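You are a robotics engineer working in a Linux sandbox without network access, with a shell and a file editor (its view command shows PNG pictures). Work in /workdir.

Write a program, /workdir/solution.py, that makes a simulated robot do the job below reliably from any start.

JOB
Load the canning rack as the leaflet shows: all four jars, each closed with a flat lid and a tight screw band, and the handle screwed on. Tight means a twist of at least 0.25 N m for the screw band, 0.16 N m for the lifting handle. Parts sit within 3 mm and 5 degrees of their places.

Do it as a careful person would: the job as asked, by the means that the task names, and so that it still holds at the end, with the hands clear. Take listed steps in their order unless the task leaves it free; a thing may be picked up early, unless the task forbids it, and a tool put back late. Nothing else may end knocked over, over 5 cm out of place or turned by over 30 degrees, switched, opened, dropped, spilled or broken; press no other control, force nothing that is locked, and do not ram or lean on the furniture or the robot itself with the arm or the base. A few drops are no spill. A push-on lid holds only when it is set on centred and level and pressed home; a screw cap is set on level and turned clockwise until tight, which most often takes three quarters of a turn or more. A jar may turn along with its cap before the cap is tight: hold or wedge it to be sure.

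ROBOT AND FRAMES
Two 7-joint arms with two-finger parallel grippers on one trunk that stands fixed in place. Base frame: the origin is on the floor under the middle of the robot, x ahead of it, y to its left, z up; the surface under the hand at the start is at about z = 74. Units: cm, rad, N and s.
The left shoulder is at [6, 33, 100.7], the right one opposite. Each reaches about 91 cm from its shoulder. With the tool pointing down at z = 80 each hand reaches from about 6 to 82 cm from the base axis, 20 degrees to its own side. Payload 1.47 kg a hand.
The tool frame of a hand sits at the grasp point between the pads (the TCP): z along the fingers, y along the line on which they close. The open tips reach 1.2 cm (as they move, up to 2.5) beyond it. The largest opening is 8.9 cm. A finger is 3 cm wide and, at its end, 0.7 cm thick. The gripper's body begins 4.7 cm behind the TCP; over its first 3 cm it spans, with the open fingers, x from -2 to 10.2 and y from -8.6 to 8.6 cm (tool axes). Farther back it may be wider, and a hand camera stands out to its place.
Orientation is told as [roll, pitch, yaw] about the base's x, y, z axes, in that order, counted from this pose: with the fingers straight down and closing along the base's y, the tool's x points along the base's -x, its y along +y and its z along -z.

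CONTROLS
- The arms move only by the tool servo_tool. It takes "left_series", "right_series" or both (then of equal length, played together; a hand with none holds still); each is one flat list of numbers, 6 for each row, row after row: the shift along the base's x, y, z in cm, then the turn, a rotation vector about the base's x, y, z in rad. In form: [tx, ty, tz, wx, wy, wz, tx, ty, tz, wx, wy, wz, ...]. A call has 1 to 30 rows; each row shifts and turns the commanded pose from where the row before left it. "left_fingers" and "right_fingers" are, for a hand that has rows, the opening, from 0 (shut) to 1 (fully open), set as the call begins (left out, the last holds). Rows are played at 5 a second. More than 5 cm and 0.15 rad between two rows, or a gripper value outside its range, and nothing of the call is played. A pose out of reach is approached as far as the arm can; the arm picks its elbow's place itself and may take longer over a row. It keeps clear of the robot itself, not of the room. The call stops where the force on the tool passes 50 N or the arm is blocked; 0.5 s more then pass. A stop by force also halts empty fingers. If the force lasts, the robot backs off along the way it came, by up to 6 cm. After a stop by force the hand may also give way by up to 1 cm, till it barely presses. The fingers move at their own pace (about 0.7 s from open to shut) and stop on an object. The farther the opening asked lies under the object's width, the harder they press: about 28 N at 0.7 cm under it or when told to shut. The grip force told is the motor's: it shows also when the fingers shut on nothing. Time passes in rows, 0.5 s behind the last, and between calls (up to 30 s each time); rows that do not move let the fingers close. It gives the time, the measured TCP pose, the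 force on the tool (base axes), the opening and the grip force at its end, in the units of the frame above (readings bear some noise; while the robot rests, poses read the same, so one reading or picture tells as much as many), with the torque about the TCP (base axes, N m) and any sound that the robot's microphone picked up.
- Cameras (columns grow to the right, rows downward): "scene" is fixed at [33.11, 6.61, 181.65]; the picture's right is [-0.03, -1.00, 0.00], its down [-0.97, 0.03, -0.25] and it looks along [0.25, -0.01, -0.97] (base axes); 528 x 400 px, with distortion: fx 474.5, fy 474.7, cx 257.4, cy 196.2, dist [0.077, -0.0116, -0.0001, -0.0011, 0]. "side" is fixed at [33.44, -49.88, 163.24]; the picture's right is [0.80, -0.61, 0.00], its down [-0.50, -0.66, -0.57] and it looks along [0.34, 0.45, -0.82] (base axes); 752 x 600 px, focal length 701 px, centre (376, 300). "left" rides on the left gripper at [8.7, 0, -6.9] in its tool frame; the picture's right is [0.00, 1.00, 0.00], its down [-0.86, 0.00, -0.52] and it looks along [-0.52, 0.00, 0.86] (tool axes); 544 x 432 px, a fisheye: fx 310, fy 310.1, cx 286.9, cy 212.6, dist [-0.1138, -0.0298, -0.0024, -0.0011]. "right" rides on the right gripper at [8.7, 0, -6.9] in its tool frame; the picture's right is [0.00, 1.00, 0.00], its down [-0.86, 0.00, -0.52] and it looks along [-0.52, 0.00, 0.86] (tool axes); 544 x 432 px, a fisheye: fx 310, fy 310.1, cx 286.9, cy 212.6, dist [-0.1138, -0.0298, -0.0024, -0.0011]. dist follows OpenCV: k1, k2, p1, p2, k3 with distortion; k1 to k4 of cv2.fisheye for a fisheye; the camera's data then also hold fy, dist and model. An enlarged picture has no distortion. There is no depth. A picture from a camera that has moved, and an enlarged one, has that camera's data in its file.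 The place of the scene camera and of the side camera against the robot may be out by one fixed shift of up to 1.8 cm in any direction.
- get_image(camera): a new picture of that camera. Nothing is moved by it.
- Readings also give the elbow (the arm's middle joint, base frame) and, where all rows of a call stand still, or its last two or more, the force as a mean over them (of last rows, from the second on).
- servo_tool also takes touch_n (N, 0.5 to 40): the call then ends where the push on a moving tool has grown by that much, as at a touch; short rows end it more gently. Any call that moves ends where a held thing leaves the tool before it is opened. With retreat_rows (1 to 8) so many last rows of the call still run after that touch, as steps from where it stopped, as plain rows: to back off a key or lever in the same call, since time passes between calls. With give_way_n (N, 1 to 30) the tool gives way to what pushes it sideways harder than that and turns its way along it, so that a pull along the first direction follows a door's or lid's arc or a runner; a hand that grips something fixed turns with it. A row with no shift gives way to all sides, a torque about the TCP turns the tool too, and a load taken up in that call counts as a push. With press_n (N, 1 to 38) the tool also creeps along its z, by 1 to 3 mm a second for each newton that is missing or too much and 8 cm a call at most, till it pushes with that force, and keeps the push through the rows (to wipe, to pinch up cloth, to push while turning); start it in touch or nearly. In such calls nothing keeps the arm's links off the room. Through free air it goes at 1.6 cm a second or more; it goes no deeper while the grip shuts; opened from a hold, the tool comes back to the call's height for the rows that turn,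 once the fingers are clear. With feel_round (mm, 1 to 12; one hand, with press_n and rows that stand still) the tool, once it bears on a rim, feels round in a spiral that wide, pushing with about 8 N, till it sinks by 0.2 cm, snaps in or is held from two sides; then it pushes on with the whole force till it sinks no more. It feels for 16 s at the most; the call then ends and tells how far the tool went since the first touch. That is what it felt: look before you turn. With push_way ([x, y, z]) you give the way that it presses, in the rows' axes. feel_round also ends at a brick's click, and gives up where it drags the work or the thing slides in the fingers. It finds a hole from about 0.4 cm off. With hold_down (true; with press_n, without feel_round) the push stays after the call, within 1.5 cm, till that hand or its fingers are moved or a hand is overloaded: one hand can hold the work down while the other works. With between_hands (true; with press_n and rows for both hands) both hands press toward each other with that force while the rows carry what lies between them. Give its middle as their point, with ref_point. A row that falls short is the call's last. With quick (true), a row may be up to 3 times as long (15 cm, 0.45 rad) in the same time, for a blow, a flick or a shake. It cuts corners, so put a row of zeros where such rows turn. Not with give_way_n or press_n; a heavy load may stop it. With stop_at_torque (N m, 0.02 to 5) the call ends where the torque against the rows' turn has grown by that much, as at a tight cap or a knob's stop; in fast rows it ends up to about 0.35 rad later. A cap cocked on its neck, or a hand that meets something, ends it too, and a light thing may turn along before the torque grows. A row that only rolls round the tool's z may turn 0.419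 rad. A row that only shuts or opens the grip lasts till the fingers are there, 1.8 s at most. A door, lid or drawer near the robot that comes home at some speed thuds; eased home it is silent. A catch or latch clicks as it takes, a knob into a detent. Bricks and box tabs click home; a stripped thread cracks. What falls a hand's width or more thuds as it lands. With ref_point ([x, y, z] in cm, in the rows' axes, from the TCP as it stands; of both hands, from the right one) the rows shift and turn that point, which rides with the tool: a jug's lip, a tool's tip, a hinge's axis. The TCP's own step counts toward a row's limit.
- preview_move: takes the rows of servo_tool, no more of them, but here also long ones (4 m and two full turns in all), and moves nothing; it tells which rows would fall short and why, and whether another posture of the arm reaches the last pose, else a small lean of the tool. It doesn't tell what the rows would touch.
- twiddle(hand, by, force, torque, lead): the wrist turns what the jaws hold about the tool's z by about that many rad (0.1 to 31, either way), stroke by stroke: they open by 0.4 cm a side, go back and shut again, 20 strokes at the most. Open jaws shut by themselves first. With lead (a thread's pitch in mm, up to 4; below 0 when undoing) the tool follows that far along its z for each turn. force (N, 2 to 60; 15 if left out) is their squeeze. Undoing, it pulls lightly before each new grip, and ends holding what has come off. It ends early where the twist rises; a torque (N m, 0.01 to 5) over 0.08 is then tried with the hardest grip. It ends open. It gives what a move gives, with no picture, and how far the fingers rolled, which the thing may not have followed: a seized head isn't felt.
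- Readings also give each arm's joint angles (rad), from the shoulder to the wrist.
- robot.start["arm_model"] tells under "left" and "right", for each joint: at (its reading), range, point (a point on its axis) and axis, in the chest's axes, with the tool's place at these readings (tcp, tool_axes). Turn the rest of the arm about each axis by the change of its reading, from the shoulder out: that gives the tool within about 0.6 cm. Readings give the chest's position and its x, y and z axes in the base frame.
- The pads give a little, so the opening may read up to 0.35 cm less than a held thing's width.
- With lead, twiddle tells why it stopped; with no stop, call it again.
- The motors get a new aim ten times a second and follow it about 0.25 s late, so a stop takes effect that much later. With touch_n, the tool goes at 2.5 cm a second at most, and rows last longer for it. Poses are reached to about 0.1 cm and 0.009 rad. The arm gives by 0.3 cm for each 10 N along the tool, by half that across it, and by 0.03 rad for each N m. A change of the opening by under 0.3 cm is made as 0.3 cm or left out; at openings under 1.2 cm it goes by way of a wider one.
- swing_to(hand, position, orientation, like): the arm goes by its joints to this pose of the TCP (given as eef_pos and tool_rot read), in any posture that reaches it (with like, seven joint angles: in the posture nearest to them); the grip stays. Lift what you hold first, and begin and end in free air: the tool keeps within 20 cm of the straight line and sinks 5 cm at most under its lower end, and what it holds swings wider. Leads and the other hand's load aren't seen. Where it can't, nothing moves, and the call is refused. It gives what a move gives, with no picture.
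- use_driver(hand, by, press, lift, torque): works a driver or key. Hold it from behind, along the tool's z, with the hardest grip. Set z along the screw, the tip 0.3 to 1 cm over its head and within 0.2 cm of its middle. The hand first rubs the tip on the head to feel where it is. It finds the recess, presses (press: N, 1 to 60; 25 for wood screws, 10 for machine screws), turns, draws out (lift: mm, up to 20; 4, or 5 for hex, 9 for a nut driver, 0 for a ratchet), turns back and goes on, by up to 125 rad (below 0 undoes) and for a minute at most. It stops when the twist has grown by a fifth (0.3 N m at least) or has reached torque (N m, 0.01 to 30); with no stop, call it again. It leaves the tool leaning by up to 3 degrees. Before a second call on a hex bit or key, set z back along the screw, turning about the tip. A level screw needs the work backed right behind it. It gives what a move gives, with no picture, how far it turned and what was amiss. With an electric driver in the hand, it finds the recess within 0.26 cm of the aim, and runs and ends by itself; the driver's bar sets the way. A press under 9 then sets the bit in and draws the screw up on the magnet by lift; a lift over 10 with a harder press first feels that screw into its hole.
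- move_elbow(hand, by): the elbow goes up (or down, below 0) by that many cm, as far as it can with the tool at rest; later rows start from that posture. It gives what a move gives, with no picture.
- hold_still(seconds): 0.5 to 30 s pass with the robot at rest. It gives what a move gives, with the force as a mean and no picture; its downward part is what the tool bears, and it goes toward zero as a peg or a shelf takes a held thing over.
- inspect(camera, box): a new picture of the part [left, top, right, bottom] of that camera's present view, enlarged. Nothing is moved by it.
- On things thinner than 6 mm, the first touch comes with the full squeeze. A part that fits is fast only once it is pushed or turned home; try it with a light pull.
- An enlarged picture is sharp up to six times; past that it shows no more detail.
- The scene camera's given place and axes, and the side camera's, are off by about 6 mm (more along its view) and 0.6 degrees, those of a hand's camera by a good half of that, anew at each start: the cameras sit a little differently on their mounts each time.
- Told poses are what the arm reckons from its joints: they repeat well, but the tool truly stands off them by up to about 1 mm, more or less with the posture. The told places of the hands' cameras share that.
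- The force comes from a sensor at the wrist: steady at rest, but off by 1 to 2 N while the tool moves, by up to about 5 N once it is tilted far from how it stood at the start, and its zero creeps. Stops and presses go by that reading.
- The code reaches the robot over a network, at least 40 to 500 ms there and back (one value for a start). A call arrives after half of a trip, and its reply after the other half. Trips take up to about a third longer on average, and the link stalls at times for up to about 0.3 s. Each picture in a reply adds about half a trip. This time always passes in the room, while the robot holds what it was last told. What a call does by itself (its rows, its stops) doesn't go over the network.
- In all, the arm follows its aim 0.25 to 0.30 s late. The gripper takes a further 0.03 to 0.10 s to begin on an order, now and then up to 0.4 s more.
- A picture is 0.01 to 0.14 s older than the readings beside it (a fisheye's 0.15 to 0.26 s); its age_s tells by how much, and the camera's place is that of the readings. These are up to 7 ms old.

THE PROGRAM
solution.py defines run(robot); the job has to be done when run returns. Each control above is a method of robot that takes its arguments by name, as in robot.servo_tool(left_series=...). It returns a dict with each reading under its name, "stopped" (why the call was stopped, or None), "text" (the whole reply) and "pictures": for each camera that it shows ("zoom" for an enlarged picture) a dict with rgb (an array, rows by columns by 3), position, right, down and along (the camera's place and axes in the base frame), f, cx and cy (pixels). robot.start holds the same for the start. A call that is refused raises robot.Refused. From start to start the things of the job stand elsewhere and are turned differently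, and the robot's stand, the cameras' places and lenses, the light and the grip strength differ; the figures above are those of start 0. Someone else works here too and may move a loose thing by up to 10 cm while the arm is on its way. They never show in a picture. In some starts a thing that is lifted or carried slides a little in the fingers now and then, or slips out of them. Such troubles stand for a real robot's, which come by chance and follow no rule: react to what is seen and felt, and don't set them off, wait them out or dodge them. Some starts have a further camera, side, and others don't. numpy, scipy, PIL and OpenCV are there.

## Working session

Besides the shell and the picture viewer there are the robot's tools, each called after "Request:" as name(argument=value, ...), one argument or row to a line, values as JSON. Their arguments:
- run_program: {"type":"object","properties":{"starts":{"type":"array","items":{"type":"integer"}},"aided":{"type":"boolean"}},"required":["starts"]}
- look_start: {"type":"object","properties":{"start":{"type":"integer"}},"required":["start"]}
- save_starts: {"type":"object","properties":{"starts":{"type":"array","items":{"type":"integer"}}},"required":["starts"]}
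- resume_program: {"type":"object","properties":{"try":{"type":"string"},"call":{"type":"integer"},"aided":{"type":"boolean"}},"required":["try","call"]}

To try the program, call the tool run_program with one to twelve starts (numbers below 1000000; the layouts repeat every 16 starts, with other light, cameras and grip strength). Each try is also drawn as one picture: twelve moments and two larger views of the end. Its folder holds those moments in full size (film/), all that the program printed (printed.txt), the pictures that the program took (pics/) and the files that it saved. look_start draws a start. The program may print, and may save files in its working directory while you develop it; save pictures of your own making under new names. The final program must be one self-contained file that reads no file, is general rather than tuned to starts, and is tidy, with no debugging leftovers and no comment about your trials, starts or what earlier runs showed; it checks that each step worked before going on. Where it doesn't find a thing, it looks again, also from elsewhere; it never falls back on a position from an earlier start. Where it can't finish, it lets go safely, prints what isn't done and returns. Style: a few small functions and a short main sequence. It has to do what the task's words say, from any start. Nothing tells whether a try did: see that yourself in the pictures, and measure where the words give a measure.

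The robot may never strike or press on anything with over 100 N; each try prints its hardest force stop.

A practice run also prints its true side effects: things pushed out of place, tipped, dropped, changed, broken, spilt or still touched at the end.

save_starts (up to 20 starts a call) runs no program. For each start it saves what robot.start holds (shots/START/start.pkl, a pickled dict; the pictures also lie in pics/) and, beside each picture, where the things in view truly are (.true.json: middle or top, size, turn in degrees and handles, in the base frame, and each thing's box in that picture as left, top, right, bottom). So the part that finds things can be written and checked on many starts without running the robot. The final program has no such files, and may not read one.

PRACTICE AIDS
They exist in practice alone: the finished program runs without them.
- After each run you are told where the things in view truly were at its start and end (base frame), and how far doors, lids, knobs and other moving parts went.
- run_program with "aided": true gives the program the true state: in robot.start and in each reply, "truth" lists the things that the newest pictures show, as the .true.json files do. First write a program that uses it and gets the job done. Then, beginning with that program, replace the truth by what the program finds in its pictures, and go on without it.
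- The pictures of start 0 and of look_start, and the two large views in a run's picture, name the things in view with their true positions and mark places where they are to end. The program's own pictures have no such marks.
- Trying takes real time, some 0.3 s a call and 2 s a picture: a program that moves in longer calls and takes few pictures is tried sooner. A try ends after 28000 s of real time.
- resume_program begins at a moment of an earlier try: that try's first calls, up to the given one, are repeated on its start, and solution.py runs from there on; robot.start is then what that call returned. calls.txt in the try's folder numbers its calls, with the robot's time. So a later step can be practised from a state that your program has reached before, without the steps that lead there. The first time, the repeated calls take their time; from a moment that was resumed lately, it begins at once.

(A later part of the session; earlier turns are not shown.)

Request:
run_program(
  starts=[2,3,7,8,9,11,12,13,14,15,19,23],
  aided=true,
)

```text
start 2: the program ran to its end; ended at 1125 s after 506 calls; force stops 0; side effects: none; picture: runs/028_start2/film.png
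truly, at the start (base frame, cm): canning rack middle [70.7, 2.4, 75.4], turned 174.0 degrees; canning jar middle [88.1, 30.2, 77.3], turned 174.0 degrees; flat lid middle [51.3, 19.0, 76.2], turned -91.0 degrees; canning jar middle [62.2, 18.6, 77.3], turned -87.0 degrees; flat lid middle [51.1, 11.0, 76.2], turned -91.0 degrees; canning jar middle [78.3, 26.1, 77.3], turned -52.0 degrees; flat lid middle [50.9, 3.0, 76.2], turned -91.0 degrees; canning jar middle [55.8, 28.1, 77.3], turned -81.0 degrees; flat lid middle [50.7, -5.0, 76.2], turned -91.0 degrees; screw band middle [76.5, -22.7, 74.7], turned 87.0 degrees; screw band middle [66.0, -23.8, 74.7], turned 171.0 degrees; screw band middle [59.6, -13.8, 74.7], turned -177.0 degrees; screw band middle [55.2, -40.7, 74.7], turned -48.0 degrees; lifting handle middle [45.3, -20.2, 75.7], turned -160.0 degrees; lid stand middle [51.0, 7.0, 75.0], turned -91.0 degrees
truly, at the end (base frame, cm): canning rack middle [73.0, 0.8, 75.4], turned 168.0 degrees; canning jar middle [78.6, 4.3, 78.2], turned 24.0 degrees; flat lid middle [69.4, 6.4, 81.5], turned 42.0 degrees; canning jar middle [76.6, -4.8, 78.2], turned 115.0 degrees; flat lid middle [78.5, 4.3, 81.5], turned 154.0 degrees; canning jar middle [67.4, -2.7, 78.2], turned 90.0 degrees; flat lid middle [67.4, -2.8, 81.5], turned 65.0 degrees; canning jar middle [69.4, 6.4, 78.2], turned 42.0 degrees; flat lid middle [76.7, -4.8, 81.5], turned 121.0 degrees; screw band middle [78.6, 4.3, 81.2], turned -116.0 degrees; screw band middle [67.4, -2.7, 81.2], turned -96.0 degrees; screw band middle [76.6, -4.8, 81.2], turned -50.0 degrees; screw band middle [69.4, 6.4, 81.2], turned 42.0 degrees; lifting handle middle [73.0, 0.8, 81.6], turned -149.0 degrees
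DONE 503

start 3: the program ran to its end; ended at 1143 s after 551 calls; force stops 0; side effects: none; picture: runs/028_start3/film.png
truly, at the start (base frame, cm): canning rack middle [67.7, 5.4, 75.4], turned 4.0 degrees; canning jar middle [37.5, -6.3, 77.3], turned -167.0 degrees; flat lid middle [48.3, 12.1, 76.2], turned -90.0 degrees; canning jar middle [69.1, 23.8, 77.3], turned -21.0 degrees; flat lid middle [48.3, 4.1, 76.2], turned -90.0 degrees; canning jar middle [80.8, 27.8, 77.3], turned -42.0 degrees; flat lid middle [48.3, -3.9, 76.2], turned -90.0 degrees; canning jar middle [56.8, 21.3, 77.3], turned 169.0 degrees; flat lid middle [48.3, -11.9, 76.2], turned -90.0 degrees; screw band middle [90.3, -35.4, 74.7], turned 18.0 degrees; screw band middle [51.8, -21.3, 74.7], turned 97.0 degrees; screw band middle [71.9, -18.2, 74.7], turned 98.0 degrees; screw band middle [74.4, -26.7, 74.7], turned 70.0 degrees; lifting handle middle [59.4, -38.7, 75.7], turned 3.0 degrees; lid stand middle [48.3, 0.1, 75.0], turned -90.0 degrees
truly, at the end (base frame, cm): canning rack middle [68.2, 4.8, 75.4], turned 1.0 degrees; canning jar middle [63.3, 9.4, 78.2], turned 16.0 degrees; flat lid middle [72.7, 9.5, 81.5], turned 86.0 degrees; canning jar middle [72.9, 0.2, 78.2], turned -158.0 degrees; flat lid middle [73.0, 0.2, 81.5], turned 157.0 degrees; canning jar middle [72.7, 9.6, 78.2], turned 108.0 degrees; flat lid middle [63.6, 0.1, 81.5], turned 74.0 degrees; canning jar middle [63.5, 0.1, 78.2], turned -52.0 degrees; flat lid middle [63.3, 9.4, 81.5], turned 95.0 degrees; screw band middle [63.3, 9.4, 81.2], turned 120.0 degrees; screw band middle [63.5, 0.1, 81.2], turned 170.0 degrees; screw band middle [72.9, 0.2, 81.2], turned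 -77.0 degrees; screw band middle [72.7, 9.6, 81.2], turned 168.0 degrees; lifting handle middle [68.2, 4.8, 81.7], turned 56.0 degrees
FAILED 548 Trouble('the lifting handle did not end tight and straight')

start 7: the program ran to its end; ended at 986 s after 485 calls; force stops 0; side effects: none; picture: runs/028_start7/film.png
truly, at the start (base frame, cm): canning rack middle [70.9, 4.4, 75.4], turned 176.0 degrees; canning jar middle [42.0, 18.9, 77.3], turned -108.0 degrees; flat lid middle [55.0, 8.4, 76.2], turned -95.0 degrees; canning jar middle [78.0, 31.0, 77.3], turned -52.0 degrees; flat lid middle [54.3, 0.4, 76.2], turned -95.0 degrees; canning jar middle [54.8, 20.8, 77.3], turned -174.0 degrees; flat lid middle [53.6, -7.6, 76.2], turned -95.0 degrees; canning jar middle [65.8, 26.7, 77.3], turned 51.0 degrees; flat lid middle [52.8, -15.5, 76.2], turned -95.0 degrees; screw band middle [70.8, -27.8, 74.7], turned -154.0 degrees; screw band middle [55.5, -26.4, 74.7], turned 24.0 degrees; screw band middle [74.9, -16.3, 74.7], turned -102.0 degrees; screw band middle [91.2, -36.8, 74.7], turned 163.0 degrees; lifting handle middle [53.2, -39.1, 75.7], turned 40.0 degrees; lid stand middle [53.9, -3.6, 75.0], turned -95.0 degrees
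truly, at the end (base frame, cm): canning rack middle [70.4, 4.8, 75.4], turned 169.0 degrees; canning jar middle [66.6, 10.2, 78.2], turned 69.0 degrees; flat lid middle [65.0, 1.0, 81.5], turned 51.0 degrees; canning jar middle [76.0, 8.6, 78.2], turned -173.0 degrees; flat lid middle [74.3, -0.7, 81.5], turned 142.0 degrees; canning jar middle [65.0, 1.0, 78.2], turned -39.0 degrees; flat lid middle [76.0, 8.6, 81.5], turned -180.0 degrees; canning jar middle [74.2, -0.7, 78.2], turned -85.0 degrees; flat lid middle [66.6, 10.2, 81.5], turned 105.0 degrees; screw band middle [65.0, 1.0, 81.2], turned -79.0 degrees; screw band middle [76.0, 8.6, 81.2], turned -143.0 degrees; screw band middle [74.2, -0.7, 81.2], turned 56.0 degrees; screw band middle [66.6, 10.2, 81.2], turned -80.0 degrees; lifting handle middle [70.4, 4.8, 81.6], turned -114.0 degrees
DONE 482

start 8: the program ran to its end; ended at 1492 s after 626 calls; force stops 0; side effects: none; picture: runs/028_start8/film.png
truly, at the start (base frame, cm): canning rack middle [69.6, -6.1, 75.4], turned -82.0 degrees; canning jar middle [65.8, 10.8, 77.3], turned 148.0 degrees; flat lid middle [52.5, -2.7, 76.2], turned -92.0 degrees; canning jar middle [56.1, 23.0, 77.3], turned -11.0 degrees; flat lid middle [52.2, -10.7, 76.2], turned -92.0 degrees; canning jar middle [86.2, 20.6, 77.3], turned -97.0 degrees; flat lid middle [51.9, -18.7, 76.2], turned -92.0 degrees; canning jar middle [76.0, 18.3, 77.3], turned -29.0 degrees; flat lid middle [51.6, -26.7, 76.2], turned -92.0 degrees; screw band middle [76.4, -23.5, 74.7], turned 144.0 degrees; screw band middle [87.1, -41.2, 74.7], turned 59.0 degrees; screw band middle [42.6, -8.0, 74.7], turned 75.0 degrees; screw band middle [59.0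, -35.3, 74.7], turned 86.0 degrees; lifting handle middle [67.7, -27.8, 75.7], turned -104.0 degrees; lid stand middle [52.0, -14.7, 75.0], turned -92.0 degrees
truly, at the end (base frame, cm): canning rack middle [71.4, -5.8, 75.4], turned -98.0 degrees; canning jar middle [66.0, -9.8, 78.2], turned -82.0 degrees; flat lid middle [75.3, -11.1, 81.5], turned -83.0 degrees; canning jar middle [67.3, -0.6, 78.2], turned 172.0 degrees; flat lid middle [66.0, -9.9, 81.5], turned 37.0 degrees; canning jar middle [76.6, -1.9, 78.2], turned 118.0 degrees; flat lid middle [67.4, -0.7, 81.5], turned 84.0 degrees; canning jar middle [75.3, -11.1, 78.2], turned -23.0 degrees; flat lid middle [76.6, -1.9, 81.5], turned 157.0 degrees; screw band middle [66.0, -9.8, 81.2], turned -153.0 degrees; screw band middle [76.6, -1.9, 81.2], turned -123.0 degrees; screw band middle [67.3, -0.6, 81.2], turned -179.0 degrees; screw band middle [75.3, -11.1, 81.2], turned 27.0 degrees; lifting handle middle [71.4, -5.8, 81.6], turned 97.0 degrees
DONE 623

start 9: the program ran to its end; ended at 1103 s after 485 calls; force stops 0; side effects: none; picture: runs/028_start9/film.png
truly, at the start (base frame, cm): canning rack middle [69.5, -3.9, 75.4], turned -173.0 degrees; canning jar middle [71.9, 32.4, 77.3], turned 129.0 degrees; flat lid middle [52.9, 10.0, 76.2], turned -90.0 degrees; canning jar middle [82.8, 23.0, 77.3], turned 154.0 degrees; flat lid middle [52.9, 2.0, 76.2], turned -90.0 degrees; canning jar middle [71.6, 20.7, 77.3], turned 118.0 degrees; flat lid middle [52.8, -6.0, 76.2], turned -90.0 degrees; canning jar middle [56.5, 26.9, 77.3], turned 93.0 degrees; flat lid middle [52.8, -14.0, 76.2], turned -90.0 degrees; screw band middle [38.2, -12.6, 74.7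], turned -7.0 degrees; screw band middle [61.5, -48.0, 74.7], turned -166.0 degrees; screw band middle [89.3, -34.7, 74.7], turned -29.0 degrees; screw band middle [69.1, -36.2, 74.7], turned -32.0 degrees; lifting handle middle [78.6, -25.0, 75.7], turned -15.0 degrees; lid stand middle [52.9, -2.0, 75.0], turned -90.0 degrees
truly, at the end (base frame, cm): canning rack middle [70.0, -3.4, 75.4], turned -179.0 degrees; canning jar middle [74.7, 1.3, 78.2], turned -27.0 degrees; flat lid middle [74.7, 1.3, 81.5], turned 138.0 degrees; canning jar middle [74.8, -8.0, 78.2], turned 16.0 degrees; flat lid middle [65.1, 1.2, 81.5], turned 82.0 degrees; canning jar middle [65.4, -8.2, 78.2], turned -119.0 degrees; flat lid middle [65.3, -8.2, 81.5], turned 45.0 degrees; canning jar middle [65.2, 1.2, 78.2], turned -120.0 degrees; flat lid middle [74.8, -8.1, 81.5], turned 150.0 degrees; screw band middle [65.2, 1.2, 81.2], turned 89.0 degrees; screw band middle [74.7, 1.3, 81.2], turned 12.0 degrees; screw band middle [74.8, -8.0, 81.2], turned 140.0 degrees; screw band middle [65.4, -8.2, 81.2], turned 41.0 degrees; lifting handle middle [70.0, -3.4, 81.6], turned -177.0 degrees
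DONE 482

start 11: the program ran to its end; ended at 936 s after 477 calls; force stops 0; side effects: none; picture: runs/028_start11/film.png
truly, at the start (base frame, cm): canning rack middle [72.6, -9.9, 75.4], turned 122.0 degrees; canning jar middle [39.9, -6.4, 77.3], turned -171.0 degrees; flat lid middle [48.3, 3.9, 76.2], turned -89.0 degrees; canning jar middle [55.1, 13.8, 77.3], turned 161.0 degrees; flat lid middle [48.5, -4.1, 76.2], turned -89.0 degrees; canning jar middle [68.5, 13.3, 77.3], turned -168.0 degrees; flat lid middle [48.7, -12.1, 76.2], turned -89.0 degrees; canning jar middle [80.3, 12.8, 77.3], turned -125.0 degrees; flat lid middle [48.8, -20.1, 76.2], turned -89.0 degrees; screw band middle [61.8, -29.7, 74.7], turned -11.0 degrees; screw band middle [66.7, -37.7, 74.7], turned -165.0 degrees; screw band middle [73.7, -48.6, 74.7], turned 84.0 degrees; screw band middle [80.4, -36.8, 74.7], turned -2.0 degrees; lifting handle middle [39.8, -34.6, 75.7], turned 53.0 degrees; lid stand middle [48.6, -8.1, 75.0], turned -89.0 degrees
truly, at the end (base frame, cm): canning rack middle [73.2, -9.8, 75.4], turned 115.0 degrees; canning jar middle [67.0, -7.5, 78.2], turned -34.0 degrees; flat lid middle [67.0, -7.5, 81.5], turned 47.0 degrees; canning jar middle [75.4, -3.6, 78.2], turned -26.0 degrees; flat lid middle [75.3, -3.6, 81.5], turned 92.0 degrees; canning jar middle [71.0, -16.0, 78.2], turned -30.0 degrees; flat lid middle [79.5, -12.0, 81.5], turned 118.0 degrees; canning jar middle [79.5, -12.0, 78.2], turned 87.0 degrees; flat lid middle [71.0, -16.0, 81.5], turned 74.0 degrees; screw band middle [71.0, -16.0, 81.2], turned 65.0 degrees; screw band middle [75.4, -3.6, 81.2], turned -41.0 degrees; screw band middle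 [67.0, -7.5, 81.2], turned 178.0 degrees; screw band middle [79.5, -12.0, 81.2], turned 149.0 degrees; lifting handle middle [73.2, -9.8, 81.6], turned -142.0 degrees
DONE 474

start 12: the program ran to its end; ended at 1710 s after 824 calls; force stops 0; side effects: none; picture: runs/028_start12/film.png
truly, at the start (base frame, cm): canning rack middle [70.5, -3.9, 75.4], turned -66.0 degrees; canning jar middle [46.6, 21.2, 77.3], turned 105.0 degrees; flat lid middle [52.0, 12.0, 76.2], turned -90.0 degrees; canning jar middle [61.0, 38.2, 77.3], turned -53.0 degrees; flat lid middle [52.0, 4.0, 76.2], turned -90.0 degrees; canning jar middle [74.1, 41.6, 77.3], turned 11.0 degrees; flat lid middle [52.0, -4.0, 76.2], turned -90.0 degrees; canning jar middle [59.6, 17.4, 77.3], turned -103.0 degrees; flat lid middle [52.0, -12.0, 76.2], turned -90.0 degrees; screw band middle [43.8, -1.4, 74.7], turned -79.0 degrees; screw band middle [81.5, -28.9, 74.7], turned -8.0 degrees; screw band middle [81.3, -38.7, 74.7], turned 54.0 degrees; screw band middle [56.4, -44.3, 74.7], turned 167.0 degrees; lifting handle middle [63.4, -30.3, 75.7], turned -116.0 degrees; lid stand middle [52.0, 0.0, 75.0], turned -90.0 degrees
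truly, at the end (base frame, cm): canning rack middle [70.6, -3.7, 75.4], turned -86.0 degrees; canning jar middle [75.7, -8.1, 78.2], turned 64.0 degrees; flat lid middle [75.0, 1.4, 81.5], turned -68.0 degrees; canning jar middle [65.6, 0.6, 78.2], turned -159.0 degrees; flat lid middle [65.6, 0.7, 81.5], turned -125.0 degrees; canning jar middle [75.0, 1.4, 78.2], turned 0.0 degrees; flat lid middle [75.8, -8.1, 81.5], turned -110.0 degrees; canning jar middle [66.4, -8.8, 78.2], turned 92.0 degrees; flat lid middle [66.5, -8.8, 81.5], turned 111.0 degrees; screw band middle [65.6, 0.6, 81.2], turned 153.0 degrees; screw band middle [66.4, -8.8, 81.2], turned 130.0 degrees; screw band middle [75.7, -8.1, 81.2], turned -27.0 degrees; screw band middle [75.0, 1.4, 81.2], turned 147.0 degrees; lifting handle middle [62.2, -41.8, 75.7], turned 84.0 degrees
FAILED 821 Trouble('the lifting handle could not be stood up')

start 13: the program ran to its end; ended at 1121 s after 478 calls; force stops 0; side effects: none; picture: runs/028_start13/film.png
truly, at the start (base frame, cm): canning rack middle [74.3, -11.8, 75.4], turned 72.0 degrees; canning jar middle [59.9, 27.7, 77.3], turned -69.0 degrees; flat lid middle [57.2, 2.3, 76.2], turned -90.0 degrees; canning jar middle [70.7, 19.5, 77.3], turned 40.0 degrees; flat lid middle [57.3, -5.7, 76.2], turned -90.0 degrees; canning jar middle [80.3, 13.0, 77.3], turned -13.0 degrees; flat lid middle [57.3, -13.7, 76.2], turned -90.0 degrees; canning jar middle [44.9, 8.5, 77.3], turned 59.0 degrees; flat lid middle [57.3, -21.7, 76.2], turned -90.0 degrees; screw band middle [50.0, -16.0, 74.7], turned 95.0 degrees; screw band middle [75.9, -36.3, 74.7], turned 23.0 degrees; screw band middle [61.9, -50.0,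 74.7], turned -151.0 degrees; screw band middle [87.7, -36.0, 74.7], turned 77.0 degrees; lifting handle middle [54.1, -36.7, 75.7], turned -76.0 degrees; lid stand middle [57.3, -9.7, 75.0], turned -90.0 degrees
truly, at the end (base frame, cm): canning rack middle [74.1, -11.6, 75.4], turned 69.0 degrees; canning jar middle [71.4, -5.6, 78.2], turned 83.0 degrees; flat lid middle [71.4, -5.7, 81.5], turned 72.0 degrees; canning jar middle [80.1, -8.9, 78.2], turned -77.0 degrees; flat lid middle [80.2, -8.9, 81.5], turned 147.0 degrees; canning jar middle [76.8, -17.7, 78.2], turned -141.0 degrees; flat lid middle [68.1, -14.4, 81.5], turned 60.0 degrees; canning jar middle [68.1, -14.3, 78.2], turned -166.0 degrees; flat lid middle [76.9, -17.7, 81.5], turned 134.0 degrees; screw band middle [68.1, -14.3, 81.2], turned 159.0 degrees; screw band middle [76.8, -17.7, 81.2], turned -165.0 degrees; screw band middle [71.4, -5.6, 81.2], turned -36.0 degrees; screw band middle [80.1, -8.9, 81.2], turned -97.0 degrees; lifting handle middle [74.1, -11.6, 81.6], turned -168.0 degrees
DONE 475

start 14: the program ran to its end; ended at 839 s after 425 calls; force stops 0; side effects: none; picture: runs/028_start14/film.png
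truly, at the start (base frame, cm): canning rack middle [67.3, 3.4, 75.4], turned -88.0 degrees; canning jar middle [80.1, 25.0, 77.3], turned -8.0 degrees; flat lid middle [43.9, 20.4, 76.2], turned -73.0 degrees; canning jar middle [61.6, 20.5, 77.3], turned -173.0 degrees; flat lid middle [46.2, 12.8, 76.2], turned -73.0 degrees; canning jar middle [71.4, 23.5, 77.3], turned 103.0 degrees; flat lid middle [48.5, 5.1, 76.2], turned -73.0 degrees; canning jar middle [68.8, 36.1, 77.3], turned 70.0 degrees; flat lid middle [50.8, -2.6, 76.2], turned -73.0 degrees; screw band middle [49.3, -29.1, 74.7], turned 52.0 degrees; screw band middle [77.6, -12.3, 74.7], turned 68.0 degrees; screw band middle [84.2, -23.2, 74.7], turned 118.0 degrees; screw band middle [61.7, -27.6, 74.7], turned 160.0 degrees; lifting handle middle [64.8, -17.8, 75.7], turned -170.0 degrees; lid stand middle [47.4, 8.9, 75.0], turned -73.0 degrees
truly, at the end (base frame, cm): canning rack middle [67.3, 3.6, 75.4], turned -94.0 degrees; canning jar middle [63.0, 8.7, 78.2], turned 121.0 degrees; flat lid middle [72.2, 8.0, 81.5], turned 83.0 degrees; canning jar middle [62.4, -0.8, 78.2], turned -34.0 degrees; flat lid middle [62.9, 8.7, 81.5], turned 78.0 degrees; canning jar middle [71.7, -1.4, 78.2], turned -34.0 degrees; flat lid middle [71.8, -1.4, 81.5], turned 141.0 degrees; canning jar middle [72.3, 8.0, 78.2], turned -154.0 degrees; flat lid middle [62.4, -0.9, 81.5], turned 63.0 degrees; screw band middle [72.3, 8.0, 81.2], turned 151.0 degrees; screw band middle [62.4, -0.8, 81.2], turned 143.0 degrees; screw band middle [71.7, -1.4, 81.2], turned -77.0 degrees; screw band middle [63.0, 8.7, 81.2], turned -120.0 degrees; lifting handle middle [59.4, 2.3, 76.1], turned 96.0 degrees
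FAILED 423 Trouble('no lifting handle was found')

start 15: the program ran to its end; ended at 1090 s after 541 calls; force stops 0; side effects: none; picture: runs/028_start15/film.png
truly, at the start (base frame, cm): canning rack middle [72.9, 7.9, 75.4], turned 98.0 degrees; canning jar middle [77.0, 36.7, 77.3], turned 71.0 degrees; flat lid middle [53.8, 27.5, 76.2], turned -84.0 degrees; canning jar middle [64.7, 25.3, 77.3], turned -90.0 degrees; flat lid middle [54.6, 19.5, 76.2], turned -84.0 degrees; canning jar middle [60.1, 40.0, 77.3], turned 85.0 degrees; flat lid middle [55.4, 11.5, 76.2], turned -84.0 degrees; canning jar middle [43.0, 22.9, 77.3], turned 108.0 degrees; flat lid middle [56.1, 3.6, 76.2], turned -84.0 degrees; screw band middle [40.6, 9.6, 74.7], turned 61.0 degrees; screw band middle [69.7, -33.0, 74.7], turned -35.0 degrees; screw band middle [60.5, -9.0, 74.7], turned -180.0 degrees; screw band middle [85.9, -21.3, 74.7], turned -18.0 degrees; lifting handle middle [46.3, -8.4, 75.7], turned -25.0 degrees; lid stand middle [55.0, 15.5, 75.0], turned -84.0 degrees
truly, at the end (base frame, cm): canning rack middle [72.4, 8.5, 75.4], turned 81.0 degrees; canning jar middle [77.8, 12.4, 78.2], turned -81.0 degrees; flat lid middle [68.3, 13.7, 81.5], turned 127.0 degrees; canning jar middle [76.4, 3.1, 78.2], turned 140.0 degrees; flat lid middle [77.8, 12.4, 81.5], turned 155.0 degrees; canning jar middle [68.4, 13.7, 78.2], turned -77.0 degrees; flat lid middle [66.9, 4.6, 81.5], turned 80.0 degrees; canning jar middle [67.0, 4.6, 78.2], turned -108.0 degrees; flat lid middle [76.4, 3.1, 81.5], turned 168.0 degrees; screw band middle [67.0, 4.6, 81.2], turned 130.0 degrees; screw band middle [68.4, 13.7, 81.2], turned 136.0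 degrees; screw band middle [76.4, 3.1, 81.2], turned -17.0 degrees; screw band middle [77.8, 12.4, 81.2], turned 140.0 degrees; lifting handle middle [72.4, 8.5, 81.6], turned -123.0 degrees
DONE 538

start 19: the program ran to its end; ended at 1065 s after 526 calls; force stops 0; side effects: none; picture: runs/028_start19/film.png
truly, at the start (base frame, cm): canning rack middle [67.7, 5.4, 75.4], turned 4.0 degrees; canning jar middle [37.5, -6.3, 77.3], turned -167.0 degrees; flat lid middle [48.3, 12.1, 76.2], turned -90.0 degrees; canning jar middle [69.1, 23.8, 77.3], turned -21.0 degrees; flat lid middle [48.3, 4.1, 76.2], turned -90.0 degrees; canning jar middle [80.8, 27.8, 77.3], turned -42.0 degrees; flat lid middle [48.3, -3.9, 76.2], turned -90.0 degrees; canning jar middle [56.8, 21.3, 77.3], turned 169.0 degrees; flat lid middle [48.3, -11.9, 76.2], turned -90.0 degrees; screw band middle [90.3, -35.4, 74.7], turned 18.0 degrees; screw band middle [51.8, -21.3, 74.7], turned 97.0 degrees; screw band middle [71.9, -18.2, 74.7], turned 98.0 degrees; screw band middle [74.4, -26.7, 74.7], turned 70.0 degrees; lifting handle middle [59.4, -38.7, 75.7], turned 3.0 degrees; lid stand middle [48.3, 0.1, 75.0], turned -90.0 degrees
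truly, at the end (base frame, cm): canning rack middle [68.8, 5.1, 75.4], turned -4.0 degrees; canning jar middle [64.3, 10.0, 78.2], turned 13.0 degrees; flat lid middle [73.8, 9.5, 81.5], turned 81.0 degrees; canning jar middle [73.2, 0.2, 78.2], turned -145.0 degrees; flat lid middle [73.1, 0.2, 81.5], turned 174.0 degrees; canning jar middle [73.7, 9.5, 78.2], turned 104.0 degrees; flat lid middle [63.9, 0.7, 81.5], turned 146.0 degrees; canning jar middle [63.8, 0.8, 78.2], turned 12.0 degrees; flat lid middle [64.3, 10.0, 81.5], turned 87.0 degrees; screw band middle [64.3, 10.0, 81.2], turned 109.0 degrees; screw band middle [63.8, 0.8, 81.2], turned -134.0 degrees; screw band middle [73.2, 0.2, 81.2], turned -60.0 degrees; screw band middle [73.7, 9.5, 81.2], turned 164.0 degrees; lifting handle middle [68.8, 5.1, 81.6], turned -134.0 degrees
DONE 523

start 23: the program ran to its end; ended at 1252 s after 576 calls; force stops 0; side effects: none; picture: runs/028_start23/film.png
truly, at the start (base frame, cm): canning rack middle [70.9, 4.4, 75.4], turned 176.0 degrees; canning jar middle [42.0, 18.9, 77.3], turned -108.0 degrees; flat lid middle [55.0, 8.4, 76.2], turned -95.0 degrees; canning jar middle [78.0, 31.0, 77.3], turned -52.0 degrees; flat lid middle [54.3, 0.4, 76.2], turned -95.0 degrees; canning jar middle [54.8, 20.8, 77.3], turned -174.0 degrees; flat lid middle [53.6, -7.6, 76.2], turned -95.0 degrees; canning jar middle [65.8, 26.7, 77.3], turned 51.0 degrees; flat lid middle [52.8, -15.5, 76.2], turned -95.0 degrees; screw band middle [70.8, -27.8, 74.7], turned -154.0 degrees; screw band middle [55.5, -26.4, 74.7], turned 24.0 degrees; screw band middle [74.9, -16.3, 74.7], turned -102.0 degrees; screw band middle [91.2, -36.8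, 74.7], turned 163.0 degrees; lifting handle middle [53.2, -39.1, 75.7], turned 40.0 degrees; lid stand middle [53.9, -3.6, 75.0], turned -95.0 degrees
truly, at the end (base frame, cm): canning rack middle [72.2, 3.7, 75.4], turned 159.0 degrees; canning jar middle [69.5, 9.8, 78.2], turned 52.0 degrees; flat lid middle [66.1, 1.0, 81.5], turned 39.0 degrees; canning jar middle [78.2, 6.4, 78.2], turned 149.0 degrees; flat lid middle [75.1, -2.2, 81.5], turned -103.0 degrees; canning jar middle [66.2, 1.0, 78.2], turned -52.0 degrees; flat lid middle [78.2, 6.4, 81.5], turned 147.0 degrees; canning jar middle [75.0, -2.2, 78.2], turned -49.0 degrees; flat lid middle [69.4, 9.7, 81.5], turned 90.0 degrees; screw band middle [66.2, 1.0, 81.2], turned -84.0 degrees; screw band middle [78.2, 6.4, 81.2], turned -174.0 degrees; screw band middle [75.0, -2.2, 81.2], turned 172.0 degrees; screw band middle [69.5, 9.8, 81.2], turned -91.0 degrees; lifting handle middle [72.2, 3.7, 81.6], turned -104.0 degrees
DONE 573
```

```bash
cd /workdir; python3 dev/summ.py 028 | sed 's/nofind@[0-9]*:H0 lift:H0/L/g' | cut -c1-420
```

```text
028_start2 DONE  4:0.13 4:0.17 4:0.13 1:0.00 | .35 .38 .37 .32 .28 | feel:J2 L
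028_start3 FAILED  4:0.19 4:0.19 4:0.19 1:0.00 dz0.1 | .32 .36 .41 .42 .11 .08 .09 .09 .07 .07 | feel:J1 L
028_start7 DONE  4:0.22 4:0.25 4:0.22 1:0.00 | .42 .40 .33 .35 .28 | L
028_start8 DONE  4:0.18 4:0.23 4:0.18 1:0.00 | .38 .29 .32 .31 .35 .37 .29 | feel:J1 L REACH@467:H0 L REACH@478:H0 L REACH@489:H0 nofind@494:H0 L REACH@504:H0 nofind@509:H0 L REACH@519:H0 L
028_start9 DONE  4:0.15 4:0.19 4:0.15 1:0.00 | .48 .42 .36 .37 .30 | feel:J1 L L
028_start11 DONE  4:0.15 4:0.15 4:0.15 1:0.00 | .40 .39 .40 .34 .27 | feel:J1 L
028_start12 FAILED  4:0.19 4:0.28 4:0.19 1:39.01 dz5.9 t92 | .30 .32 .29 .40 .24 .27 .30 .29 .32 | feel:J2 feel:J3 LEFT@56:J1 nofind@59:J1 nofind@61:J1 noplace@61:J1 feel:J1 nogrip@109:L3 nogrip@115:L3 nogrip@133:L1 L REACH@673:H0 L REACH@685:H0 L REACH@696:H0 L REACH@707:H0 L REACH@718:H0 L REACH@729:H0 L L REACH@752:H0 L REACH@763:H0 L REACH@774:H0 L REACH@785:H0 L REACH@796:H0 L REACH@807:H0 L REACH@818:H0
028_start13 DONE  4:0.12 4:0.18 4:0.12 1:0.00 | .36 .43 .35 .33 .28 | feel:J0 L
028_start14 FAILED  4:0.16 4:0.21 4:0.16 1:8.01 dz5.5 t87 | .43 .32 .35 .32 | feel:J1 L REACH@375:H0 REACH@376:H0 nofind@383:H0 nofind@398:H0 nofind@405:H0 nofind@411:H0 nofind@416:H0
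028_start15 DONE  4:0.18 4:0.27 4:0.18 1:0.00 | .34 .37 .33 .32 .34 .31 | feel:J1 L
028_start19 DONE  4:0.21 4:0.21 4:0.21 1:0.00 | .37 .31 .43 .39 .37 .29 | feel:J2 feel:J1 nogrip@187:B2 L
028_start23 DONE  4:0.16 4:0.25 4:0.16 1:0.00 | .31 .43 .37 .37 .34 .29 | LEFT@28:J3 nofind@31:J3 nofind@33:J3 noplace@33:J3 feel:J2 feel:J1 feel:B1 L
```

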